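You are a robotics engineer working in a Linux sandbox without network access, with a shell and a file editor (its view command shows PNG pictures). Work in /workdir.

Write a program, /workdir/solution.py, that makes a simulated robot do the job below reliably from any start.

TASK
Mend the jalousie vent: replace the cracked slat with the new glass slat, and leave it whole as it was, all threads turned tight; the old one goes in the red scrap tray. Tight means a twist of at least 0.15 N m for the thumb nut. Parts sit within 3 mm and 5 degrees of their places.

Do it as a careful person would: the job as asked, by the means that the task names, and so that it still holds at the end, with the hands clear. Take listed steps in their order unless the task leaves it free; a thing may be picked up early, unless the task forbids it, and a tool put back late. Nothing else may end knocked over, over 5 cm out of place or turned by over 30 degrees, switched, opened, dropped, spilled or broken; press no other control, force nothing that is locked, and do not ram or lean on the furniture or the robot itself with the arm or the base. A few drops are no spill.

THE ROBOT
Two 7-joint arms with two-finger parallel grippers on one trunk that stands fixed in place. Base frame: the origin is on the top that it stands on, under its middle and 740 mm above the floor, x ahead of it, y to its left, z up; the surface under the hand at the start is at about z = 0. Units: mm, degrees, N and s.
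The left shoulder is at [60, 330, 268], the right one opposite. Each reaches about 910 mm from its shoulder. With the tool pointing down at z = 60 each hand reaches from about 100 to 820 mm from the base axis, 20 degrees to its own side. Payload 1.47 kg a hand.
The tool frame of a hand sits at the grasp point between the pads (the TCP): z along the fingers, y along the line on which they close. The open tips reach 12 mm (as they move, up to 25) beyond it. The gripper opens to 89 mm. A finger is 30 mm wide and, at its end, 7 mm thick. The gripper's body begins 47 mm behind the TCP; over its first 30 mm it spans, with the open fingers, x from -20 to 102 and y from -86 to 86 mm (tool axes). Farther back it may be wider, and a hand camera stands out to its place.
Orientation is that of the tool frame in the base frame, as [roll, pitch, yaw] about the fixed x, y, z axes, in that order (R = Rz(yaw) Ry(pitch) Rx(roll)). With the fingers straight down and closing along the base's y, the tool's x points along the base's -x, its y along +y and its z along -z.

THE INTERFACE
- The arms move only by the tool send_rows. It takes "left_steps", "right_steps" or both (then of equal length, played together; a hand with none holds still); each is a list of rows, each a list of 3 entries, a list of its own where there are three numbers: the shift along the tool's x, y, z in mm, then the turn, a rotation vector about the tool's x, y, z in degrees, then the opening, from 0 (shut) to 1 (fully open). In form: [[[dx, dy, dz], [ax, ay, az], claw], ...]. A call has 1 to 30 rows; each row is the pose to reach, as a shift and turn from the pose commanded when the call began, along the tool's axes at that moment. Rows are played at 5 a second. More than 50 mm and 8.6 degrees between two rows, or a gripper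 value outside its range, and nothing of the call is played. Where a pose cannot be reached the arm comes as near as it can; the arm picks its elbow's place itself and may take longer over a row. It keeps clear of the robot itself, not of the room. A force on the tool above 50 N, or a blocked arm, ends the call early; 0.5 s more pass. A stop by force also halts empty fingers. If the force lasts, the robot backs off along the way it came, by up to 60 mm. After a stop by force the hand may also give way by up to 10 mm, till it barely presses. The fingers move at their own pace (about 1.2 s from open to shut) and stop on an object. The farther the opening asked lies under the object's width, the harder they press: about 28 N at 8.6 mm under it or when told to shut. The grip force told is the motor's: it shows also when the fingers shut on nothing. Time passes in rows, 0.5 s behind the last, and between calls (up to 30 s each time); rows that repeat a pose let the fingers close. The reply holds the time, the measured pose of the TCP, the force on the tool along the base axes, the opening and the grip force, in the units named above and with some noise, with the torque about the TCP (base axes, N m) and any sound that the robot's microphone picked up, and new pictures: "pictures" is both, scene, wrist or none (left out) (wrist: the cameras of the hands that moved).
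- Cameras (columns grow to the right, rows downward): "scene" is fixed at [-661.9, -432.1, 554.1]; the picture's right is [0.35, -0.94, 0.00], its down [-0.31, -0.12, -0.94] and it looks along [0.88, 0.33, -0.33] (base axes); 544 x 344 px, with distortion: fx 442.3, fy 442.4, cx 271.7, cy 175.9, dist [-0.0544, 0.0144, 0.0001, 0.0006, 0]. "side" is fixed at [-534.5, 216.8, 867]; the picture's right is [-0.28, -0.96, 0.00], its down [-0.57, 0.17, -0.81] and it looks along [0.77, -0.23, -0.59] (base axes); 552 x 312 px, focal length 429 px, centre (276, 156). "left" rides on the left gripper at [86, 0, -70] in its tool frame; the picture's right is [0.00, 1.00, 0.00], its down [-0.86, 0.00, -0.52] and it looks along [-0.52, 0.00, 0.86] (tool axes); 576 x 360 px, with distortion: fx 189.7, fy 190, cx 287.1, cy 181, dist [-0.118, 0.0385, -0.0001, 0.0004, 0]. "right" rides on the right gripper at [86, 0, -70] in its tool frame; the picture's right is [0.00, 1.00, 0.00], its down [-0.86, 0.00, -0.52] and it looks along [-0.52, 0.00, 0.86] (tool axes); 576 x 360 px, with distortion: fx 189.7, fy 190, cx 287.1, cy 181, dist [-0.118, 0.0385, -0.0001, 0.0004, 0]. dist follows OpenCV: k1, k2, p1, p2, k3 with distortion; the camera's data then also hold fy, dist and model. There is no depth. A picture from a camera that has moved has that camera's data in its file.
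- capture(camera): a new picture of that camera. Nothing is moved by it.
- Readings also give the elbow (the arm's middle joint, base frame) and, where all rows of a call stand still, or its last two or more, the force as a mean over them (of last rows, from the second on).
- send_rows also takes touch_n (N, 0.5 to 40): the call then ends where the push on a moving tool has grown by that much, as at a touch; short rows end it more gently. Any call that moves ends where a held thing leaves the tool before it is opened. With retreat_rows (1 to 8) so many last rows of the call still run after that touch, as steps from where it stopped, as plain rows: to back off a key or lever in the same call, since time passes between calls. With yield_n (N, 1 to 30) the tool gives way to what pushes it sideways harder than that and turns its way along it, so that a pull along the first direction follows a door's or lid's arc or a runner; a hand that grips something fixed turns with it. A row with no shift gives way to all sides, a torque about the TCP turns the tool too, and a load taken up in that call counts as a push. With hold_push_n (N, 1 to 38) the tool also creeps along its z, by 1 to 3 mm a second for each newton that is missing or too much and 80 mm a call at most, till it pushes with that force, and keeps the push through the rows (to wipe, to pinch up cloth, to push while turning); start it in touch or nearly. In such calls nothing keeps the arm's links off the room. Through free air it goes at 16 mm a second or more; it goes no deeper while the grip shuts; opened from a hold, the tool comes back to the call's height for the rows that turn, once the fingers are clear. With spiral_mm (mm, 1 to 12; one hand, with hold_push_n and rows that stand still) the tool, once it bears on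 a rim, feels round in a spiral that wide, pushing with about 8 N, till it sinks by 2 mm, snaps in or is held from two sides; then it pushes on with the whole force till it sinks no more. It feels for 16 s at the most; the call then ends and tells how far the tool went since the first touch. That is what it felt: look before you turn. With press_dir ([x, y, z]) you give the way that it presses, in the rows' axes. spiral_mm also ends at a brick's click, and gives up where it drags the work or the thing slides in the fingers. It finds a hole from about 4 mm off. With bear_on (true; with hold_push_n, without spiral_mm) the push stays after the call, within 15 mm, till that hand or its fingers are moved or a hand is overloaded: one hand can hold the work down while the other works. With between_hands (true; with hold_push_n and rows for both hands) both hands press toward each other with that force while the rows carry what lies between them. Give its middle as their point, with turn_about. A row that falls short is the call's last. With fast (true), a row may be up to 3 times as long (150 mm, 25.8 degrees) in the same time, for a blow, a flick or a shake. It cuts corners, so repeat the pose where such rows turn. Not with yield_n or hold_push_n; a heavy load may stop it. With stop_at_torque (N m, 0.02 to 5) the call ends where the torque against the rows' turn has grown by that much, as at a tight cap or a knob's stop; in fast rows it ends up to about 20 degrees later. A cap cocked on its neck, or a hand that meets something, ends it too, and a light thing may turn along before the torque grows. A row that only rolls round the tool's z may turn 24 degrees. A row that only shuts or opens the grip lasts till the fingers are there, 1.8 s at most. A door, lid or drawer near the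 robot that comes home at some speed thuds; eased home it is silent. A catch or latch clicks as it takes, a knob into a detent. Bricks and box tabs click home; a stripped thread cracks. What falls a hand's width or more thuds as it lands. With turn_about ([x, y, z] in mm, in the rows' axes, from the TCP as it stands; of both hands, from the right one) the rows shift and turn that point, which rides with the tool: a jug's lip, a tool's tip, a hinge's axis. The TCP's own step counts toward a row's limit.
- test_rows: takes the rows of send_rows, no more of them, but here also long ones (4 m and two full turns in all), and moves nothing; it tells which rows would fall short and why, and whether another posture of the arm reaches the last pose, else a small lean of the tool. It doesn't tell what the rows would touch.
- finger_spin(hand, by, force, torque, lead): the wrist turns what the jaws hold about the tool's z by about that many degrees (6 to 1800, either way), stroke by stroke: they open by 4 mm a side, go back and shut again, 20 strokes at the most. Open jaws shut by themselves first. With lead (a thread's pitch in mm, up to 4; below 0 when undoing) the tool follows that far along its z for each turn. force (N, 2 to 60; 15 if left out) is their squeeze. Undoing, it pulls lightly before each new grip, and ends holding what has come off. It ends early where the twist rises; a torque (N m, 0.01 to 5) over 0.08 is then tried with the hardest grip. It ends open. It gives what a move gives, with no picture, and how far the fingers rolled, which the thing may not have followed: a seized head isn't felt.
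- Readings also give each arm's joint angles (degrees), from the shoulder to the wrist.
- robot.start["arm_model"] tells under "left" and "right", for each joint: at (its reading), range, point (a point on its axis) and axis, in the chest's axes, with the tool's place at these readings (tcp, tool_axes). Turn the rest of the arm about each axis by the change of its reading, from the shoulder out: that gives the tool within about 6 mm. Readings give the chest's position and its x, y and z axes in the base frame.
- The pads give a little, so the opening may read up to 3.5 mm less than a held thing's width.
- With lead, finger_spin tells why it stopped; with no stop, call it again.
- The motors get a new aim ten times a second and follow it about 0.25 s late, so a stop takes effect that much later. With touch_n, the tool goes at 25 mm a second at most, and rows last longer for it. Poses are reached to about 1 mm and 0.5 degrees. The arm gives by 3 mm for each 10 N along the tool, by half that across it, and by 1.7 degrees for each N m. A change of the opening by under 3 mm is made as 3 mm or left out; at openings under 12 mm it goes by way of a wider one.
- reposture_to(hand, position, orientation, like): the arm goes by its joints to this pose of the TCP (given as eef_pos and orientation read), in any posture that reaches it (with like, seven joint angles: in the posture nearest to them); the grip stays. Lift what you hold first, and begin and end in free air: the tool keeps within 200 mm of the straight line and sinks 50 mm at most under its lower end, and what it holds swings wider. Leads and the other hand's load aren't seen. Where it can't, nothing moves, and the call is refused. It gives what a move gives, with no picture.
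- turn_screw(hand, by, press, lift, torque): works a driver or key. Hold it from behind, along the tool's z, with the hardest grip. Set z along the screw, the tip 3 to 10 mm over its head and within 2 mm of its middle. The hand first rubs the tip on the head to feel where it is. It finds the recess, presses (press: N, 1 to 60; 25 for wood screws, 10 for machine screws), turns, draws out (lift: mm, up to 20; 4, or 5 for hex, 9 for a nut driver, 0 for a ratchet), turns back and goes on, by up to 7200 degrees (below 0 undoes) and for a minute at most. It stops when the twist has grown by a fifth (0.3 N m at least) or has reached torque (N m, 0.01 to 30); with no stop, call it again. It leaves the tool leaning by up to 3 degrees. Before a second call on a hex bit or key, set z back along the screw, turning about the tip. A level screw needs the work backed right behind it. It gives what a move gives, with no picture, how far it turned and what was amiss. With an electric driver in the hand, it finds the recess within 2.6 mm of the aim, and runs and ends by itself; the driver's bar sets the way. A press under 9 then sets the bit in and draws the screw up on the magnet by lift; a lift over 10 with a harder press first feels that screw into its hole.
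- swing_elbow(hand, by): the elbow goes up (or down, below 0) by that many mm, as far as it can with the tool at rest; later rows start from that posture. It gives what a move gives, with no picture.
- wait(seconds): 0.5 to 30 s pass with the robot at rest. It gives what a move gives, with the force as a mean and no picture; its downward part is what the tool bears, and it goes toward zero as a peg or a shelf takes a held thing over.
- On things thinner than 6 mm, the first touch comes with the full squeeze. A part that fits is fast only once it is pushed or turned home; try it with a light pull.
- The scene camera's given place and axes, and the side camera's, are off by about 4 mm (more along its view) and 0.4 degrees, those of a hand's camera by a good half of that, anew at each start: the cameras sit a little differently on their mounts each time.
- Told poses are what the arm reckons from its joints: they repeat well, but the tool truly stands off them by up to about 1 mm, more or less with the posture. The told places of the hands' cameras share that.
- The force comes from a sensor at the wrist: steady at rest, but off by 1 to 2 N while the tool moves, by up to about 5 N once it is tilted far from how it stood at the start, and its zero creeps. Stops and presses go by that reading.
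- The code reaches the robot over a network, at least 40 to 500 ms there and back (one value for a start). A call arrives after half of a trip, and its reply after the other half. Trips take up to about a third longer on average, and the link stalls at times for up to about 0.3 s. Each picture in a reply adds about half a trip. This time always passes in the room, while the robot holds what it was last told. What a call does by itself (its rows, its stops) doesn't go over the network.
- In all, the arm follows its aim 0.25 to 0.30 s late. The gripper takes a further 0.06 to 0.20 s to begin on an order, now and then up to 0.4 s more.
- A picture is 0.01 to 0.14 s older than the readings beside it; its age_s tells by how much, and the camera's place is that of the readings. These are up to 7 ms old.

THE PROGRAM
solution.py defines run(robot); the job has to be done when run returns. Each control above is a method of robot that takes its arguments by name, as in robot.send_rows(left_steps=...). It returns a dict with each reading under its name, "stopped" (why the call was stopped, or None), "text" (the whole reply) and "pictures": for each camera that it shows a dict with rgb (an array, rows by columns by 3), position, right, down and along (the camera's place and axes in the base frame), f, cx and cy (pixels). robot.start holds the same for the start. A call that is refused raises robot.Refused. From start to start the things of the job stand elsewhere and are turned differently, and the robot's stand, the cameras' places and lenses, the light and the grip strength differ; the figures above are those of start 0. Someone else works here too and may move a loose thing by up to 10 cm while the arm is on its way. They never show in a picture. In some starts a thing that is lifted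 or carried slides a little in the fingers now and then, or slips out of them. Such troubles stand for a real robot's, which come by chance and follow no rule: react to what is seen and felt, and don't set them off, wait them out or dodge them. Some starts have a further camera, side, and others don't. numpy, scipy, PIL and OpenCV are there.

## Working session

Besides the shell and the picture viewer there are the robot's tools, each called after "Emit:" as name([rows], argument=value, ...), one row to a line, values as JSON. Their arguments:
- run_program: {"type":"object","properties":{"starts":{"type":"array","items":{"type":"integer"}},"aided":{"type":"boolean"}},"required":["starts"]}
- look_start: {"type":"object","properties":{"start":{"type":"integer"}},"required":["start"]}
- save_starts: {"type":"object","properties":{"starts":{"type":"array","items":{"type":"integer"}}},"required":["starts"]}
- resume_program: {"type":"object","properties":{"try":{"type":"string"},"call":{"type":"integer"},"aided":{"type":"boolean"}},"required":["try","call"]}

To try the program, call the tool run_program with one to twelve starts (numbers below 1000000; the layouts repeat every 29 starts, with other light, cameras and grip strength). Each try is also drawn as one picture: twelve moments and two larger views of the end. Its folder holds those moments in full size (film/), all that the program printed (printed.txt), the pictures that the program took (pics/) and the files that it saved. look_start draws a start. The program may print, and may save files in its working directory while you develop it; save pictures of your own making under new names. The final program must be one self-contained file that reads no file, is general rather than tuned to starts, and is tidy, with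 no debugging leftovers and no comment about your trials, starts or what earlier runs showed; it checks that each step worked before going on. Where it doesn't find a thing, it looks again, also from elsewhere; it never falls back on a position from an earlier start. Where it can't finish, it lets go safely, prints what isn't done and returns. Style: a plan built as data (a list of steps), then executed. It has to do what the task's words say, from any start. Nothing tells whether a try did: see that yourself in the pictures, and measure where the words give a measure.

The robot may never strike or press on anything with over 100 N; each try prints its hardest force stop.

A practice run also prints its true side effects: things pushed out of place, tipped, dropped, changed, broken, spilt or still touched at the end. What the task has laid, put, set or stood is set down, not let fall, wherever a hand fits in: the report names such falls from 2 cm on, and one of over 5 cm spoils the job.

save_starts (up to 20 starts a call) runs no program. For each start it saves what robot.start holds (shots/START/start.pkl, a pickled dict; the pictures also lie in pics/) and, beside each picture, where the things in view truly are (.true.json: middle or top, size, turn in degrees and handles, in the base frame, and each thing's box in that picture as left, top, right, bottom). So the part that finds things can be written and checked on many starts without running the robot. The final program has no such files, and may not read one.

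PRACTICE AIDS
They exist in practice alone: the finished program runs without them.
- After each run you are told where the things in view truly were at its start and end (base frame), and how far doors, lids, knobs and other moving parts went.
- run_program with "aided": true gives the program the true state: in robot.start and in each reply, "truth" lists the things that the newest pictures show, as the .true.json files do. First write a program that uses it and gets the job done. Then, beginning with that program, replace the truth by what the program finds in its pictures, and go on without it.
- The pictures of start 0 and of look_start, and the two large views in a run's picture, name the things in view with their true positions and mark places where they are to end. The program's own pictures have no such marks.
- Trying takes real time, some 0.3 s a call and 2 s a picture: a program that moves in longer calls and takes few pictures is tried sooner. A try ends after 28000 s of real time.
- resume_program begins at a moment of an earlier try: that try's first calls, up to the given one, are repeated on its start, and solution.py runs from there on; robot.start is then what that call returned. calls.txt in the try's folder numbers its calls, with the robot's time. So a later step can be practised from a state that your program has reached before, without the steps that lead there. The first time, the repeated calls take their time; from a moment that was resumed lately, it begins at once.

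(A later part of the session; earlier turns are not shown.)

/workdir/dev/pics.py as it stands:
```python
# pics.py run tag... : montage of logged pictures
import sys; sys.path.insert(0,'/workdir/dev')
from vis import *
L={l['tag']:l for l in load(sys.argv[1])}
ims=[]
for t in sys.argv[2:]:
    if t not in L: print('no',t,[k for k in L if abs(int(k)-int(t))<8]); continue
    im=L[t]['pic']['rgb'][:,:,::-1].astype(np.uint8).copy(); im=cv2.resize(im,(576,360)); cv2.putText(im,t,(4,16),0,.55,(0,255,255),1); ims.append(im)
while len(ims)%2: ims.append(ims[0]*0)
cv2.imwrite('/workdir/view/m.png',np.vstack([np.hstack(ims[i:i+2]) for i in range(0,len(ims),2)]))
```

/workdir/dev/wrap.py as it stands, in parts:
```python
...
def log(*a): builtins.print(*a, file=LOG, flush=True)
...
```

Emit:
run_program(starts=[294,298,30,32,40,41,44,45,48,50,53,55], aided=true)

```text
start 294: the program ran to its end; ended at 833 s after 352 calls; force stops 0; side effects: none; picture: runs/033_start294/film.png
truly, at the start (base frame, mm): jalousie frame middle [554.0, -101.0, 53.0], turned -8.0 degrees; glass slat middle [474.0, -89.0, 44.0], turned -8.0 degrees; glass slat middle [529.0, -97.0, 44.0], turned -8.0 degrees; glass slat middle [246.0, -72.0, 48.0], turned -5.0 degrees; glass slat middle [638.0, -113.0, 44.0], turned -8.0 degrees; keeper bar middle [554.0, -101.0, 87.0], turned -8.0 degrees; thumb nut middle [411.0, -80.0, 100.0], turned -8.0 degrees; thumb nut middle [698.0, -121.0, 100.0], turned -8.0 degrees; cracked slat middle [583.0, -105.0, 44.0], turned -8.0 degrees; red scrap tray top [871.0, 157.0, 4.0], turned 6.0 degrees; leaflet middle [446.0, 296.0, 133.0], turned -5.0 degrees; slat holder middle [246.0, -72.0, 17.0], turned -5.0 degrees
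truly, at the end (base frame, mm): jalousie frame middle [554.0, -101.0, 53.0], turned -8.0 degrees; glass slat middle [474.0, -90.0, 44.0], turned -8.0 degrees; glass slat middle [528.0, -98.0, 44.0], turned -8.0 degrees; glass slat middle [246.0, -72.0, 48.0], turned -5.0 degrees; glass slat middle [637.0, -114.0, 44.0], turned -8.0 degrees; keeper bar middle [554.0, -101.0, 87.0], turned -8.0 degrees; thumb nut middle [410.0, -80.0, 100.0], turned -8.0 degrees; thumb nut middle [697.0, -123.0, 100.0], turned 98.0 degrees; cracked slat middle [582.0, -106.0, 44.0], turned -8.0 degrees; red scrap tray top [871.0, 157.0, 4.0], turned 6.0 degrees; leaflet middle [446.0, 296.0, 133.0], turned -5.0 degrees
  trouble: the second nut slipped out of the fingers
  trouble: the second nut doesn't lie as it should
  trouble: the second nut can't be put there as it was held

start 298: the program ran to its end; ended at 5474 s after 2098 calls; force stops 0; side effects: none; picture: runs/033_start298/film.png
truly, at the start (base frame, mm): jalousie frame middle [209.0, -184.0, 53.0], turned -70.0 degrees; glass slat middle [181.0, -108.0, 44.0], turned -70.0 degrees; glass slat middle [200.0, -160.0, 44.0], turned -70.0 degrees; glass slat middle [115.0, 123.0, 48.0], turned -32.0 degrees; glass slat middle [238.0, -263.0, 44.0], turned -70.0 degrees; keeper bar middle [209.0, -184.0, 87.0], turned -70.0 degrees; thumb nut middle [159.0, -48.0, 100.0], turned -70.0 degrees; thumb nut middle [259.0, -320.0, 100.0], turned -70.0 degrees; cracked slat middle [219.0, -211.0, 44.0], turned -70.0 degrees; red scrap tray top [470.0, -468.0, 4.0], turned -59.0 degrees; leaflet middle [521.0, -44.0, 133.0], turned -30.0 degrees; scrap tray middle [470.0, -468.0, 18.0], turned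 -59.0 degrees
truly, at the end (base frame, mm): jalousie frame middle [210.0, -180.0, 53.0], turned -69.0 degrees; glass slat middle [180.0, -104.0, 44.0], turned -69.0 degrees; glass slat middle [200.0, -156.0, 44.0], turned -69.0 degrees; glass slat middle [114.0, 126.0, 48.0], turned -31.0 degrees; glass slat middle [240.0, -258.0, 44.0], turned -69.0 degrees; keeper bar middle [210.0, -179.0, 86.0], turned -69.0 degrees; thumb nut middle [157.0, -45.0, 100.0], turned 108.0 degrees; thumb nut middle [262.0, -315.0, 100.0], turned 138.0 degrees; cracked slat middle [220.0, -207.0, 44.0], turned -69.0 degrees; red scrap tray top [470.0, -468.0, 4.0], turned -59.0 degrees; scrap tray middle [470.0, -468.0, 18.0], turned -59.0 degrees; leaflet middle [521.0, -44.0, 133.0], turned -30.0 degrees
  trouble: the first nut slipped out of the fingers
  trouble: neither hand can take the first nut as it lies
  trouble: something is in the way
  trouble: the slat 1 slipped out of the fingers
  trouble: the jaws shut to 66 mm, not on the slat 1

start 30: the program ran to its end; ended at 1167 s after 476 calls; force stops 0; side effects: none; picture: runs/033_start30/film.png
truly, at the start (base frame, mm): jalousie frame middle [491.0, -16.0, 53.0], turned -10.0 degrees; glass slat middle [411.0, -2.0, 44.0], turned -10.0 degrees; glass slat middle [465.0, -11.0, 44.0], turned -10.0 degrees; glass slat middle [205.0, -60.0, 48.0], turned 34.0 degrees; glass slat middle [574.0, -30.0, 44.0], turned -10.0 degrees; keeper bar middle [491.0, -16.0, 87.0], turned -10.0 degrees; thumb nut middle [348.0, 9.0, 100.0], turned -10.0 degrees; thumb nut middle [634.0, -41.0, 100.0], turned -10.0 degrees; cracked slat middle [520.0, -21.0, 44.0], turned -10.0 degrees; red scrap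 tray top [890.0, 70.0, 4.0], turned 30.0 degrees; leaflet middle [551.0, 236.0, 133.0], turned 3.0 degrees; slat holder middle [205.0, -60.0, 17.0], turned 34.0 degrees
truly, at the end (base frame, mm): jalousie frame middle [493.0, -23.0, 53.0], turned -7.0 degrees; glass slat middle [413.0, -12.0, 44.0], turned -7.0 degrees; glass slat middle [467.0, -19.0, 44.0], turned -7.0 degrees; glass slat middle [205.0, -60.0, 48.0], turned 34.0 degrees; glass slat middle [576.0, -34.0, 44.0], turned -7.0 degrees; keeper bar middle [493.0, -23.0, 87.0], turned -7.0 degrees; thumb nut middle [349.0, -4.0, 100.0], turned 53.0 degrees; thumb nut middle [636.0, -42.0, 100.0], turned -7.0 degrees; cracked slat middle [522.0, -27.0, 44.0], turned -7.0 degrees; red scrap tray top [890.0, 70.0, 4.0], turned 30.0 degrees; leaflet middle [551.0, 236.0, 133.0], turned 3.0 degrees
  trouble: the first nut slipped out of the fingers
  trouble: the first nut doesn't lie as it should
  trouble: the first nut can't be put there as it was held

start 32: the program ran to its end; ended at 340 s after 169 calls; force stops 0; side effects: none; picture: runs/033_start32/film.png
truly, at the start (base frame, mm): jalousie frame middle [305.0, -164.0, 53.0], turned -60.0 degrees; glass slat middle [264.0, -94.0, 44.0], turned -60.0 degrees; glass slat middle [292.0, -142.0, 44.0], turned -60.0 degrees; glass slat middle [150.0, 34.0, 48.0], turned -42.0 degrees; glass slat middle [347.0, -237.0, 44.0], turned -60.0 degrees; keeper bar middle [305.0, -164.0, 87.0], turned -60.0 degrees; thumb nut middle [232.0, -38.0, 100.0], turned -60.0 degrees; thumb nut middle [377.0, -290.0, 100.0], turned -60.0 degrees; cracked slat middle [319.0, -189.0, 44.0], turned -60.0 degrees; red scrap tray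 top [572.0, -539.0, 4.0], turned -79.0 degrees; leaflet middle [553.0, -61.0, 133.0], turned -45.0 degrees; scrap tray middle [572.0, -539.0, 18.0], turned -79.0 degrees; slat holder middle [150.0, 34.0, 17.0], turned -42.0 degrees
truly, at the end (base frame, mm): jalousie frame middle [307.0, -163.0, 53.0], turned -61.0 degrees; glass slat middle [268.0, -92.0, 44.0], turned -61.0 degrees; glass slat middle [295.0, -140.0, 44.0], turned -61.0 degrees; glass slat middle [150.0, 34.0, 48.0], turned -42.0 degrees; glass slat middle [348.0, -236.0, 44.0], turned -61.0 degrees; keeper bar middle [307.0, -163.0, 87.0], turned -61.0 degrees; thumb nut middle [237.0, -36.0, 100.0], turned 168.0 degrees; thumb nut middle [377.0, -290.0, 100.0], turned -61.0 degrees; cracked slat middle [321.0, -188.0, 44.0], turned -61.0 degrees; red scrap tray top [572.0, -539.0, 4.0], turned -79.0 degrees; leaflet middle [553.0, -61.0, 133.0], turned -45.0 degrees
  trouble: the first nut slipped out of the fingers

start 40: the program ran to its end; ended at 814 s after 357 calls; force stops 0; side effects: none; picture: runs/033_start40/film.png
truly, at the start (base frame, mm): jalousie frame middle [302.0, 193.0, 53.0], turned -31.0 degrees; glass slat middle [233.0, 235.0, 44.0], turned -31.0 degrees; glass slat middle [280.0, 207.0, 44.0], turned -31.0 degrees; glass slat middle [326.0, 430.0, 48.0], turned -121.0 degrees; glass slat middle [374.0, 149.0, 44.0], turned -31.0 degrees; keeper bar middle [302.0, 193.0, 87.0], turned -31.0 degrees; thumb nut middle [178.0, 269.0, 100.0], turned -31.0 degrees; thumb nut middle [426.0, 118.0, 100.0], turned -31.0 degrees; cracked slat middle [327.0, 178.0, 44.0], turned -31.0 degrees; red scrap tray top [464.0, -277.0, 4.0], turned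 -125.0 degrees; leaflet middle [646.0, 152.0, 133.0], turned -102.0 degrees; slat holder middle [326.0, 430.0, 17.0], turned -121.0 degrees; scrap tray middle [464.0, -277.0, 18.0], turned -125.0 degrees
truly, at the end (base frame, mm): jalousie frame middle [301.0, 193.0, 53.0], turned -32.0 degrees; glass slat middle [233.0, 235.0, 44.0], turned -32.0 degrees; glass slat middle [279.0, 206.0, 44.0], turned -32.0 degrees; glass slat middle [326.0, 430.0, 48.0], turned -121.0 degrees; glass slat middle [373.0, 148.0, 44.0], turned -32.0 degrees; keeper bar middle [301.0, 193.0, 87.0], turned -32.0 degrees; thumb nut middle [178.0, 269.0, 100.0], turned -32.0 degrees; thumb nut middle [424.0, 116.0, 100.0], turned 112.0 degrees; cracked slat middle [326.0, 177.0, 44.0], turned -32.0 degrees; red scrap tray top [464.0, -277.0, 4.0], turned -125.0 degrees; leaflet middle [646.0, 152.0, 133.0], turned -102.0 degrees; scrap tray middle [464.0, -277.0, 18.0], turned -125.0 degrees
  trouble: the second nut slipped out of the fingers
  trouble: the right hand stopped (right hand): the held thing left th
  trouble: the second nut can't be put there as it was held

start 41: the program ran to its end; ended at 2059 s after 836 calls; force stops 0; side effects: none; picture: runs/033_start41/film.png
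truly, at the start (base frame, mm): jalousie frame middle [328.0, -150.0, 53.0], turned -68.0 degrees; glass slat middle [298.0, -75.0, 44.0], turned -68.0 degrees; glass slat middle [318.0, -126.0, 44.0], turned -68.0 degrees; glass slat middle [134.0, 4.0, 48.0], turned -54.0 degrees; glass slat middle [359.0, -228.0, 44.0], turned -68.0 degrees; keeper bar middle [328.0, -150.0, 87.0], turned -68.0 degrees; thumb nut middle [274.0, -15.0, 100.0], turned -68.0 degrees; thumb nut middle [382.0, -284.0, 100.0], turned -68.0 degrees; cracked slat middle [339.0, -177.0, 44.0], turned -68.0 degrees; red scrap tray top [587.0, -352.0, 4.0], turned -35.0 degrees; leaflet middle [487.0, 196.0, 133.0], turned -49.0 degrees; scrap tray middle [587.0, -352.0, 18.0], turned -35.0 degrees; slat holder middle [134.0, 4.0, 17.0], turned -54.0 degrees
truly, at the end (base frame, mm): jalousie frame middle [328.0, -149.0, 53.0], turned -68.0 degrees; glass slat middle [297.0, -75.0, 44.0], turned -68.0 degrees; glass slat middle [319.0, -125.0, 44.0], turned -68.0 degrees; glass slat middle [134.0, 4.0, 48.0], turned -54.0 degrees; glass slat middle [652.0, -83.0, 3.0], turned -125.0 degrees; keeper bar middle [523.0, -70.0, 6.0], turned -38.0 degrees; thumb nut middle [331.0, 78.0, 8.0], turned 88.0 degrees; thumb nut middle [310.0, -194.0, 8.0], turned 143.0 degrees; cracked slat middle [127.0, 183.0, 3.0], turned 119.0 degrees; red scrap tray top [587.0, -352.0, 4.0], turned -35.0 degrees; leaflet middle [487.0, 196.0, 133.0], turned -49.0 degrees; scrap tray middle [587.0, -352.0, 18.0], turned -35.0 degrees
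  trouble: the second nut slipped out of the fingers
  trouble: the first nut slipped out of the fingers
  trouble: the keeper bar slipped out of the fingers
  trouble: the slat 4 doesn't lie as it should
  trouble: the second nut can't be found

start 44: the program ran to its end; ended at 992 s after 432 calls; force stops 0; side effects: lv nut0 was dropped, not set down; picture: runs/033_start44/film.png
truly, at the start (base frame, mm): jalousie frame middle [452.0, 4.0, 53.0], turned 14.0 degrees; glass slat middle [373.0, -15.0, 44.0], turned 14.0 degrees; glass slat middle [427.0, -2.0, 44.0], turned 14.0 degrees; glass slat middle [202.0, 93.0, 48.0], turned 10.0 degrees; glass slat middle [533.0, 25.0, 44.0], turned 14.0 degrees; keeper bar middle [452.0, 4.0, 87.0], turned 14.0 degrees; thumb nut middle [311.0, -31.0, 100.0], turned 14.0 degrees; thumb nut middle [592.0, 40.0, 100.0], turned 14.0 degrees; cracked slat middle [480.0, 12.0, 44.0], turned 14.0 degrees; red scrap tray top [776.0, 42.0, 4.0], turned 177.0 degrees; leaflet middle [486.0, 310.0, 133.0], turned -6.0 degrees; slat holder middle [202.0, 93.0, 17.0], turned 10.0 degrees
truly, at the end (base frame, mm): jalousie frame middle [451.0, 5.0, 53.0], turned 14.0 degrees; glass slat middle [373.0, -14.0, 44.0], turned 14.0 degrees; glass slat middle [426.0, -1.0, 44.0], turned 14.0 degrees; glass slat middle [202.0, 93.0, 48.0], turned 10.0 degrees; glass slat middle [533.0, 25.0, 44.0], turned 14.0 degrees; keeper bar middle [451.0, 5.0, 87.0], turned 14.0 degrees; thumb nut middle [310.0, -29.0, 100.0], turned 1.0 degrees; thumb nut middle [592.0, 40.0, 100.0], turned 14.0 degrees; cracked slat middle [480.0, 12.0, 44.0], turned 14.0 degrees; red scrap tray top [776.0, 42.0, 4.0], turned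 177.0 degrees; leaflet middle [486.0, 310.0, 133.0], turned -6.0 degrees
  trouble: the first nut slipped out of the fingers
  trouble: the first nut doesn't lie as it should
  trouble: the first nut can't be found
  trouble: the first nut can't be put there as it was held

start 45: the program ran to its end; ended at 1273 s after 517 calls; force stops 0; side effects: lv nut1 was dropped, not set down; picture: runs/033_start45/film.png
truly, at the start (base frame, mm): jalousie frame middle [517.0, -89.0, 53.0], turned 36.0 degrees; glass slat middle [451.0, -136.0, 44.0], turned 36.0 degrees; glass slat middle [496.0, -104.0, 44.0], turned 36.0 degrees; glass slat middle [259.0, -38.0, 48.0], turned -9.0 degrees; glass slat middle [585.0, -41.0, 44.0], turned 36.0 degrees; keeper bar middle [517.0, -89.0, 87.0], turned 36.0 degrees; thumb nut middle [399.0, -174.0, 100.0], turned 36.0 degrees; thumb nut middle [635.0, -5.0, 100.0], turned 36.0 degrees; cracked slat middle [541.0, -72.0, 44.0], turned 36.0 degrees; red scrap tray top [910.0, 147.0, 4.0], turned -36.0 degrees; leaflet middle [479.0, 323.0, 133.0], turned -2.0 degrees; slat holder middle [259.0, -38.0, 17.0], turned -9.0 degrees
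truly, at the end (base frame, mm): jalousie frame middle [517.0, -89.0, 53.0], turned 36.0 degrees; glass slat middle [451.0, -136.0, 44.0], turned 36.0 degrees; glass slat middle [496.0, -104.0, 44.0], turned 36.0 degrees; glass slat middle [259.0, -38.0, 48.0], turned -9.0 degrees; glass slat middle [585.0, -40.0, 44.0], turned 36.0 degrees; keeper bar middle [517.0, -89.0, 87.0], turned 36.0 degrees; thumb nut middle [399.0, -174.0, 100.0], turned 36.0 degrees; thumb nut middle [634.0, -4.0, 100.0], turned 105.0 degrees; cracked slat middle [540.0, -72.0, 44.0], turned 36.0 degrees; red scrap tray top [910.0, 147.0, 4.0], turned -36.0 degrees; leaflet middle [479.0, 323.0, 133.0], turned -2.0 degrees
  trouble: the second nut slipped out of the fingers
  trouble: the second nut doesn't lie as it should
  trouble: neither hand can take the second nut as it lies
  trouble: the second nut can't be put there as it was held

start 48: the program ran to its end; ended at 1169 s after 457 calls; force stops 0; side effects: none; picture: runs/033_start48/film.png
truly, at the start (base frame, mm): jalousie frame middle [275.0, 207.0, 53.0], turned -76.0 degrees; glass slat middle [256.0, 285.0, 44.0], turned -76.0 degrees; glass slat middle [269.0, 232.0, 44.0], turned -76.0 degrees; glass slat middle [251.0, 518.0, 48.0], turned -126.0 degrees; glass slat middle [295.0, 125.0, 44.0], turned -76.0 degrees; keeper bar middle [275.0, 207.0, 87.0], turned -76.0 degrees; thumb nut middle [241.0, 348.0, 100.0], turned -76.0 degrees; thumb nut middle [310.0, 66.0, 100.0], turned -76.0 degrees; cracked slat middle [282.0, 179.0, 44.0], turned -76.0 degrees; red scrap tray top [291.0, -231.0, 4.0], turned -104.0 degrees; leaflet middle [618.0, 180.0, 133.0], turned -90.0 degrees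; slat holder middle [251.0, 518.0, 17.0], turned -126.0 degrees; scrap tray middle [291.0, -231.0, 18.0], turned -104.0 degrees
truly, at the end (base frame, mm): jalousie frame middle [275.0, 207.0, 53.0], turned -76.0 degrees; glass slat middle [256.0, 285.0, 44.0], turned -76.0 degrees; glass slat middle [269.0, 232.0, 44.0], turned -76.0 degrees; glass slat middle [251.0, 518.0, 48.0], turned -126.0 degrees; glass slat middle [295.0, 125.0, 44.0], turned -76.0 degrees; keeper bar middle [275.0, 207.0, 87.0], turned -76.0 degrees; thumb nut middle [241.0, 348.0, 100.0], turned -76.0 degrees; thumb nut middle [309.0, 66.0, 100.0], turned 134.0 degrees; cracked slat middle [282.0, 178.0, 44.0], turned -76.0 degrees; red scrap tray top [291.0, -231.0, 4.0], turned -104.0 degrees; leaflet middle [618.0, 180.0, 133.0], turned -90.0 degrees
  trouble: the second nut slipped out of the fingers
  trouble: the second nut doesn't lie as it should
  trouble: the second nut can't be put there as it was held

start 50: the program ran to its end; ended at 998 s after 390 calls; force stops 0; side effects: none; picture: runs/033_start50/film.png
truly, at the start (base frame, mm): jalousie frame middle [642.0, -34.0, 53.0], turned 66.0 degrees; glass slat middle [610.0, -108.0, 44.0], turned 66.0 degrees; glass slat middle [632.0, -58.0, 44.0], turned 66.0 degrees; glass slat middle [195.0, -77.0, 48.0], turned -24.0 degrees; glass slat middle [676.0, 43.0, 44.0], turned 66.0 degrees; keeper bar middle [642.0, -34.0, 87.0], turned 66.0 degrees; thumb nut middle [584.0, -167.0, 100.0], turned 66.0 degrees; thumb nut middle [701.0, 98.0, 100.0], turned 66.0 degrees; cracked slat middle [654.0, -8.0, 44.0], turned 66.0 degrees; red scrap tray top [873.0, 4.0, 4.0], turned 3.0 degrees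; slat holder middle [195.0, -77.0, 17.0], turned -24.0 degrees; leaflet middle [629.0, 326.0, 133.0], turned -5.0 degrees
truly, at the end (base frame, mm): jalousie frame middle [642.0, -34.0, 53.0], turned 66.0 degrees; glass slat middle [609.0, -108.0, 44.0], turned 66.0 degrees; glass slat middle [632.0, -58.0, 44.0], turned 66.0 degrees; glass slat middle [195.0, -77.0, 48.0], turned -24.0 degrees; glass slat middle [676.0, 43.0, 44.0], turned 66.0 degrees; keeper bar middle [642.0, -34.0, 86.0], turned 66.0 degrees; thumb nut middle [584.0, -167.0, 100.0], turned 66.0 degrees; thumb nut middle [701.0, 98.0, 100.0], turned -129.0 degrees; cracked slat middle [654.0, -7.0, 44.0], turned 66.0 degrees; red scrap tray top [873.0, 4.0, 4.0], turned 3.0 degrees; leaflet middle [629.0, 326.0, 133.0], turned -5.0 degrees
  trouble: the second nut slipped out of the fingers
  trouble: the second nut doesn't lie as it should
  trouble: the second nut can't be put there as it was held

start 53: the program ran to its end; ended at 2154 s after 825 calls; force stops 0; side effects: none; picture: runs/033_start53/film.png
truly, at the start (base frame, mm): jalousie frame middle [468.0, -82.0, 53.0], turned 25.0 degrees; glass slat middle [394.0, -117.0, 44.0], turned 25.0 degrees; glass slat middle [444.0, -93.0, 44.0], turned 25.0 degrees; glass slat middle [211.0, 59.0, 48.0], turned 18.0 degrees; glass slat middle [544.0, -47.0, 44.0], turned 25.0 degrees; keeper bar middle [468.0, -82.0, 87.0], turned 25.0 degrees; thumb nut middle [336.0, -144.0, 100.0], turned 25.0 degrees; thumb nut middle [599.0, -21.0, 100.0], turned 25.0 degrees; cracked slat middle [494.0, -70.0, 44.0], turned 25.0 degrees; red scrap tray top [884.0, 169.0, 4.0], turned -13.0 degrees; leaflet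 middle [510.0, 266.0, 133.0], turned -19.0 degrees; slat holder middle [211.0, 59.0, 17.0], turned 18.0 degrees
truly, at the end (base frame, mm): jalousie frame middle [474.0, -97.0, 53.0], turned 18.0 degrees; glass slat middle [397.0, -122.0, 44.0], turned 18.0 degrees; glass slat middle [81.0, -137.0, 3.0], turned -42.0 degrees; glass slat middle [211.0, 59.0, 48.0], turned 18.0 degrees; glass slat middle [554.0, -70.0, 44.0], turned 18.0 degrees; keeper bar middle [372.0, 121.0, 6.0], turned 168.0 degrees; thumb nut middle [220.0, -185.0, 8.0], turned 129.0 degrees; thumb nut middle [471.0, -139.0, 8.0], turned 152.0 degrees; cracked slat middle [501.0, -88.0, 44.0], turned 18.0 degrees; red scrap tray top [884.0, 169.0, 4.0], turned -13.0 degrees; leaflet middle [510.0, 266.0, 133.0], turned -19.0 degrees
  trouble: the second nut slipped out of the fingers
  trouble: the second nut doesn't lie as it should
  trouble: something is in the way
Not done: lay the second nut aside; put the slat 2 back; put the keepe

start 55: the program ran to its end; ended at 2329 s after 883 calls; force stops 0; side effects: none; picture: runs/033_start55/film.png
truly, at the start (base frame, mm): jalousie frame middle [464.0, 1.0, 53.0], turned 45.0 degrees; glass slat middle [407.0, -56.0, 44.0], turned 45.0 degrees; glass slat middle [446.0, -17.0, 44.0], turned 45.0 degrees; glass slat middle [207.0, 94.0, 48.0], turned -33.0 degrees; glass slat middle [524.0, 61.0, 44.0], turned 45.0 degrees; keeper bar middle [464.0, 1.0, 87.0], turned 45.0 degrees; thumb nut middle [362.0, -101.0, 100.0], turned 45.0 degrees; thumb nut middle [567.0, 104.0, 100.0], turned 45.0 degrees; cracked slat middle [485.0, 22.0, 44.0], turned 45.0 degrees; red scrap tray top [885.0, -65.0, 4.0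], turned -23.0 degrees; leaflet middle [617.0, 308.0, 133.0], turned -2.0 degrees; slat holder middle [207.0, 94.0, 17.0], turned -33.0 degrees
truly, at the end (base frame, mm): jalousie frame middle [464.0, 1.0, 53.0], turned 45.0 degrees; glass slat middle [407.0, -56.0, 44.0], turned 45.0 degrees; glass slat middle [446.0, -17.0, 44.0], turned 45.0 degrees; glass slat middle [207.0, 94.0, 48.0], turned -33.0 degrees; glass slat middle [524.0, 61.0, 44.0], turned 45.0 degrees; keeper bar middle [464.0, 1.0, 87.0], turned 45.0 degrees; thumb nut middle [362.0, -101.0, 100.0], turned 103.0 degrees; thumb nut middle [567.0, 104.0, 100.0], turned 45.0 degrees; cracked slat middle [485.0, 22.0, 44.0], turned 45.0 degrees; red scrap tray top [885.0, -65.0, 4.0], turned -23.0 degrees; leaflet middle [617.0, 308.0, 133.0], turned -2.0 degrees
  trouble: the first nut slipped out of the fingers
  trouble: the first nut can't be found
  trouble: the first nut doesn't lie as it should
  trouble: the first nut can't be put there as it was held
  trouble: neither hand can take the first nut as it lies
```

```bash
cd /workdir
cat > dev/nk.sh <<'P'
#!/bin/bash
# nk.sh run [max]: compact nut story
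grep -E "^   (lost|pick|put)|^##" /workdir/runs/$1/log.txt | grep -vE "from Stud|from Table|in Stud cost|^## (find|stand)" | sed -E 's/^#* *//; s/trouble: /! /; s/ sweep0//; s/(the )?(first|second) nut/N/; s/s0\.[0-9]+ n[0-9]+ //; s/\.[0-9]([] ])/\1/g; s/ way\[.*//; s/grasp\[.* (-?[0-9]+) -?[0-9]+\]/g\1/; s/from Anywhere by //; s/FORCED //' | awk '/^lost/{p=$0; next} p{print p; p=""} {print} END{if(p)print p}' | head -${2:-40} | cut -c1-100
P
chmod +x dev/nk.sh; for s in 44 45 55; do echo "== $s"; dev/nk.sh 033_start$s 60; done
```

```text
== 44
undo
put N in Table cost0 seat[197 -91 0 -165] tilt0
DROP N [213 -144 153] 0
! N slipped out of the fingers
lost@101 N [219 -175 8 22] f1.00 a461 err[0 -0 0 0] tilt0/1
tighten
DROP N [226 -76 167] 45
! N slipped out of the fingers
lost@144 N [205 -77 8 60] f0.91 a403 err[0 -0 0 0] tilt0/1
! N slipped out of the fingers
lost@178 N [205 -78 8 147] f0.95 a440 err[0 -0 0 0] tilt0/1
DROP N [213 -139 182] 45
! N slipped out of the fingers
lost@214 N [160 -91 8 167] f0.85 a376 err[0 -0 -0 0] tilt180/179
pick N left cost6 g125
pick N left cost6 g125
put N in Stud None
put N in Table cost12 seat[154 -131 14 14] tilt90
lost@255 N [147 -133 13 -77] f0.43 a156 err[-0 -0 -0 0] tilt90/90
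! N doesn't lie as it should
lost@290 N False f0.39 a183 
! N can't be found
lost@312 N [147 -133 14 -77] f0.72 a345 err[-0 -0 0 0] tilt90/89
pick N left cost7 g90
pick N left cost7 g90
put N in Stud None
put N in Table cost5 seat[249 -176 12 -76] tilt55
lost@357 N [248 -179 8 36] f0.95 a434 err[-0 -0 1 -0] tilt0/2
! N can't be put there as it was held
The vent is mended.
== 45
undo
put N in Table cost0 seat[659 123 0 -54] tilt0
DROP N [671 110 135] 60
! N slipped out of the fingers
lost@104 N [663 93 14 -67] f0.78 a323 err[-1 0 0 -0] tilt90/90
pick N left cost6 g90
put N in Table cost5 seat[671 105 12 125] tilt55
lost@143 N [668 108 8 -27] f1.00 a491 err[-0 0 0 -0] tilt0/2
tighten
DROP N [674 106 162] 0
! N slipped out of the fingers
lost@182 N [685 115 7 13] f0.99 a454 err[-0 0 -0 0] tilt180/179
pick N right cost6 g-150
pick N right cost6 g-150
put N in Stud None
put N in Table cost16 seat[75 76 14 -144] tilt90
lost@224 N [69 71 13 -55] f0.46 a193 err[0 -0 -0 -0] tilt90/90
! N doesn't lie as it should
lost@270 N [69 71 14 -53] f0.55 a232 err[0 -0 0 0] tilt90/89
pick N right cost6 g-115
pick N right cost6 g-115
! N slipped out of the fingers
lost@304 N [91 89 8 -178] f0.99 a469 err[0 0 0 0] tilt0/0
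DROP N [634 -2 222] 0
! N slipped out of the fingers
lost@340 N [625 209 14 -89] f0.49 a268 err[-1 0 0 0] tilt90/88
pick None
pick None
! neither hand can take N as it lies
lost@364 N [624 189 13 -96] f0.73 a316 err[-1 0 -0 -0] tilt90/90
pick None
pick None
! neither hand can take N as it lies
lost@386 N [622 176 13 -98] f0.64 a255 err[-1 0 -0 -0] tilt90/89
pick N right cost7 g-65
pick N right cost7 g-65
put N in Stud None
put N in Table cost1 seat[480 108 6 35] tilt20
lost@429 N [479 106 8 59] f1.00 a471 err[-0 0 0 0] tilt0/1
! N can't be put there as it was held
lost@515 N [634 -4 100 36] f0.80 a355 err[0 -0 0 0] tilt0/1
The vent is mended.
== 55
undo
put N in Table cost0 seat[274 -189 0 -44] tilt0
DROP N [343 -126 166] 0
! N slipped out of the fingers
lost@100 N [375 -165 7 16] f0.97 a433 err[0 0 -0 -0] tilt180/178
pick N left cost6 g125
put N in Table cost12 seat[280 -268 14 45] tilt90
lost@164 N False f0.00 a0 NO 
! N can't be found
lost@202 N False f0.39 a229 
! N can't be found
lost@245 N [276 -272 14 -47] f0.69 a288 err[0 -0 0 -0] tilt90/89
pick N left cost6 g-90
put N in Table cost5 seat[279 -269 12 -134] tilt55
! N slipped out of the fingers
lost@285 N [360 -234 8 28] f1.00 a485 
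pick N left cost8 g125
put N in Table cost12 seat[280 -269 14 45] tilt90
lost@324 N [274 -274 13 -49] f0.62 a265 err[0 0 -0 -0] tilt90/89
! N doesn't lie as it should
lost@344 N [275 -275 13 -49] f0.73 a387 err[0 -0 -0 -0] tilt90/89
pick N left cost6 g90
put N in Table cost5 seat[257 -172 12 -44] tilt55
lost@381 N [257 -174 8 -31] f0.99 a492 err[0 0 0 -0] tilt0/1
tighten
DROP N [339 -121 165] 0
! N slipped out of the fingers
lost@423 N [340 -122 7 38] f0.91 a293 err[0 0 -0 -0] tilt0/1
put N in Stud None
put N in Table cost0 seat[275 -189 0 -44] tilt0
! N can't be put there as it was held
DROP N [248 -195 141] 60
! N slipped out of the fingers
lost@491 N [351 -134 10 54] f0.87 a247 err[-0 0 1 0] tilt180/179
pick None
pick None
! neither hand can take N as it lies
lost@519 N [316 -170 7 -122] f0.89 a418 
pick N left cost8 g125
pick N left cost8 g125
put N in Stud None
put N in Table cost12 seat[278 -269 14 45] tilt90
! N slipped out of the fingers
lost@564 N [347 -225 7 172] f0.98 a540 err[-1 -0 -0 -0] tilt180/179
pick N left cost7 g125
pick N left cost7 g125
put N in Stud None
put N in Table cost13 seat[267 -269 14 135] tilt90
lost@605 N [275 -276 14 44] f0.76 a380 err[1 -0 0 -0] tilt90/88
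! N doesn't lie as it should
lost@629 N [277 -278 15 -140] f0.61 a328 err[3 -0 1 -0] tilt90/89
pick N left cost7 g-45
pick N left cost7 g-45
put N in Stud None
put N in Table cost0 seat[189 -146 3 -134] tilt0
lost@673 N [188 -147 8 -97] f0.93 a479 err[0 0 0 -0] tilt180/178
! N doesn't lie as it should
lost@692 N [189 -146 7 -172] f0.99 a465 err[1 0 -0 0] tilt180/178
pick N left cost6 g125
pick N left cost6 g125
```

```bash
cd /workdir; for d in runs/033_*; do echo ${d#*start} $(grep "FORCED DROP" $d/log.txt | sed -E 's/.*\[.* (.*)\] (.*)/\1/'); done | tr '\n' ';'; echo; for s in 41 53; do echo "== $s"; dev/nk.sh 033_start$s 200 | uniq -c | sed -E 's/^ *1 //; s/^ *//' | tail -n 42 | cut -c1-90; done
```

```text
294 167.8 181.3 113.5;298 146.1 157.2 157.3;30 136.2 120.7 147.6;32 123.3;40 175.8 220.2 137.0;41 160.2;44 153.5 167.7 182.2;45 135.1 162.2 222.8;48 125.9 93.6 144.3;50 84.9 174.5 139.4;53 100.5 173.2;55 166.9 165.1 141.5;
== 41
lay N aside
lost@430 N False f0.31 a154 
! N can't be found
lost@467 N False f0.26 a95 
! neither hand can get close enough to look
lost@486 N [284 -201 15 44] f0.74 a326 err[-1 2 1 0] tilt90/89
pick None
! neither hand can take N as it lies
lost@542 N [288 -202 14 -115] f0.62 a247 err[2 1 0 0] tilt90/92
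pick None
! neither hand can take N as it lies
lost@569 N [302 -196 14 -155] f0.64 a309 err[0 0 0 -0] tilt90/92
pick None
! neither hand can take N as it lies
lost@598 N [311 -194 8 88] f1.00 a529 err[1 -0 1 0] tilt0/1
pick N left cost1 g0
! something is in the way
lost@627 N [311 -194 8 -38] f0.99 a523 err[1 -0 0 -0] tilt0/0
pick N left cost1 g0
! something is in the way
lost@657 N [311 -194 9 -43] f0.99 a649 err[1 -0 1 -0] tilt0/1
pick N left cost2 g0
! something is in the way
lost@685 N [310 -195 8 -62] f0.99 a506 err[0 -1 0 -0] tilt0/0
pick N left cost2 g0
! something is in the way
lost@713 N [310 -195 8 -40] f0.98 a505 err[0 -1 0 -0] tilt0/1
pick N left cost3 g0
! something is in the way
lost@741 N [311 -195 8 149] f0.98 a524 err[1 -1 0 0] tilt0/0
pick N left cost4 g0
! something is in the way
lost@771 N [310 -195 8 0] f0.97 a478 err[0 -1 0 0] tilt0/1
pick N left cost4 g0
! something is in the way
lost@799 N [311 -195 8 33] f0.99 a426 err[1 -1 0 -0] tilt0/1
pick N left cost4 g0
! something is in the way
lost@827 N [310 -195 8 -82] f0.99 a493 err[0 -1 0 0] tilt0/1
pick N left cost5 g0
! something is in the way
Not done: lay N aside; put the slat 4 back; put the cracked slat back; put the keeper bar 
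== 53
pick N left cost0 g0
! something is in the way
lost@469 N [470 -139 8 -166] f0.99 a444 err[-0 -0 0 0] tilt0/1
pick N left cost6 g0
! something is in the way
lost@497 N [470 -139 8 18] f0.98 a477 err[-0 -0 0 -0] tilt0/1
pick N right cost0 g0
! something is in the way
lost@523 N [472 -138 9 -74] f0.98 a450 err[1 0 1 0] tilt0/2
pick N left cost1 g0
! something is in the way
lost@550 N [470 -139 8 -4] f0.99 a461 err[-0 -0 0 0] tilt0/0
pick N left cost7 g0
! something is in the way
lost@580 N [471 -139 8 88] f0.99 a455 err[-0 -0 1 0] tilt0/1
pick N right cost7 g0
! something is in the way
lost@606 N [470 -139 9 -67] f0.99 a477 err[-0 -0 1 -0] tilt0/1
pick N left cost1 g0
! something is in the way
lost@636 N [470 -139 9 -80] f0.99 a466 err[-0 -0 1 0] tilt0/2
pick N left cost7 g0
! something is in the way
lost@666 N [470 -139 8 -64] f0.99 a468 err[-0 -0 0 -0] tilt0/2
pick N right cost8 g0
! something is in the way
lost@692 N [470 -139 8 -159] f0.97 a437 err[-0 -0 1 -0] tilt0/2
pick N left cost2 g0
! something is in the way
lost@724 N [470 -139 9 -20] f0.99 a438 err[-0 -0 1 0] tilt0/2
pick N left cost8 g-20
! something is in the way
lost@756 N [470 -139 8 -102] f0.99 a467 err[-0 -0 1 0] tilt0/2
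pick N left cost4 g0
! something is in the way
lost@789 N [470 -139 8 85] f0.98 a473 err[-0 -0 0 0] tilt0/1
pick N right cost8 g0
! something is in the way
lost@814 N [470 -139 9 87] f0.99 a455 err[-0 -0 1 0] tilt0/2
pick N left cost9 g0
! something is in the way
Not done: lay N aside; put the slat 2 back; put the keeper bar back; put the first nut bac
```

```bash
cd /workdir; for s in 41 53; do echo == $s; grep -B3 "something is in the way" runs/033_start$s/log.txt | grep -E "touch_n': 6" | cut -c1-150 | sed -E "s/\{'touch_n': 6\}//; s/STOP.*//" | head -9; done; for s in 44 45; do echo == $s; grep -A3 -E "put (first|second) nut in Table" runs/033_start$s/log.txt >/dev/null; awk '/put .* nut in Table/{f=1} f&&/touch_n.: 3/{print; f=0}' runs/033_start$s/log.txt | cut -c1-150; done; grep "lost@" runs/033_start53/log.txt | tail -3 | cut -c1-30; python dev/pics.py 033_start53 $(grep "lost@" runs/033_start53/log.txt | sed -E 's/.*lost@([0-9]+).*/\1/' | tail -n 9 | awk 'NR%4==1' | head -2) $(grep "confirm@" runs/033_start53/log.txt | sed -E 's/.*@([0-9]+).*/\1/' | tail -n 3 | head -2) >/dev/null
```

```text
== 41
605 t1379 l 14x[0.6 0.1 54.2] -> [310.9 -196.5 61.0] F[-0.1 -0.7 -0.3] Mz0.03 g45.9 
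634 t1463 l 14x[0.5 0.4 55.3] -> [311.0 -195.4 61.1] F[-0.8 0.6 -0.4] Mz-0.02 g45.9 
663 t1550 l 14x[0.8 0.1 55.5] -> [312.5 -196.4 62.3] F[-1.0 0.0 -0.2] Mz-0.01 g45.9 
691 t1632 l 15x[0.4 0.1 56.1] -> [311.6 -194.5 68.3] F[0.0 1.1 -0.4] Mz-0.03 g45.6 
719 t1716 l 14x[-0.1 0.5 54.8] -> [311.3 -195.2 61.7] F[-0.4 0.7 -0.4] Mz-0.03 g45.9 
748 t1802 l 14x[-0.1 0.3 54.5] -> [311.7 -196.0 59.8] F[-0.1 0.0 -0.6] Mz0.00 g45.6 
777 t1886 l 14x[-0.2 0.7 54.7] -> [312.6 -195.4 68.0] F[-0.4 1.3 0.0] Mz-0.04 g45.9 
805 t1968 l 14x[-0.4 -0.1 54.9] -> [312.3 -195.8 68.2] F[-0.2 1.0 -0.5] Mz-0.03 g45.9 
833 t2053 l 14x[0.2 -0.1 55.4] -> [312.1 -195.4 67.8] F[-0.3 0.9 -0.4] Mz-0.02 g45.9 
== 53
448 t1041 l 14x[0.5 -0.0 55.3] -> [472.2 -138.2 74.3] F[0.5 0.8 0.0] Mz0.01 g46.0 
475 t1116 l 14x[-0.1 0.2 55.1] -> [463.6 -139.8 72.7] F[-1.6 3.2 -1.4] Mz-0.01 g45.5 
503 t1197 r 14x[-0.7 -0.0 55.2] -> [471.1 -140.0 75.3] F[0.3 -0.6 1.6] Mz0.01 g46.0 
527 t1269 l 14x[-0.3 -0.4 55.1] -> [471.9 -138.2 59.9] F[-1.1 2.6 2.2] Mz0.01 g46.5 
556 t1362 l 14x[0.6 -0.2 55.3] -> [464.7 -138.9 68.3] F[-0.1 1.9 2.4] Mz0.04 g46.0 
585 t1450 r 14x[-0.2 0.1 54.9] -> [464.3 -138.5 68.1] F[-0.1 -0.4 0.7] Mz0.00 g46.0 
612 t1533 l 14x[0.2 -0.2 55.4] -> [471.8 -138.6 68.3] F[-0.5 2.3 2.3] Mz0.01 g46.0 
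642 t1619 l 14x[-0.0 0.7 54.7] -> [463.4 -140.1 66.5] F[-0.2 2.7 2.1] Mz0.03 g46.0 
671 t1706 r 14x[-0.2 1.2 55.1] -> [462.7 -138.6 68.7] F[-0.4 -0.4 1.2] Mz-0.01 g46.0 
== 44
237 t523 l 8x[7.3 0.6 8.5] {'touch_n': 3.0}-> [167.9 -128.7 29.0] F[-3.0 1.1 -0.1] Mz0.19 g27.2 STOP the force on the tool changed by as much as w 
336 t777 l 8x[6.8 -0.2 8.3] {'touch_n': 3.0}-> [250.2 -178.1 30.3] F[-0.8 -0.6 0.8] Mz-0.05 g27.2  
== 45
124 t261 l 8x[6.2 0.4 8.8] {'touch_n': 3.0}-> [670.7 106.3 30.4] F[-0.8 0.3 0.3] Mz0.04 g28.1  
205 t450 r 8x[-9.5 0.1 6.0] {'touch_n': 3.0}-> [86.4 84.3 25.6] F[-0.1 -1.0 -0.2] Mz-0.08 g27.4 STOP the force on the tool changed by as much as w 
409 t1010 r 7x[-6.7 -0.0 7.9] {'touch_n': 3.0}-> [474.7 103.4 34.6] F[-0.3 -0.8 -1.1] Mz0.06 g27.0  
   lost@789 second nut [470.7 
   lost@807 second nut [470.3 
   lost@814 second nut [470.1 
```

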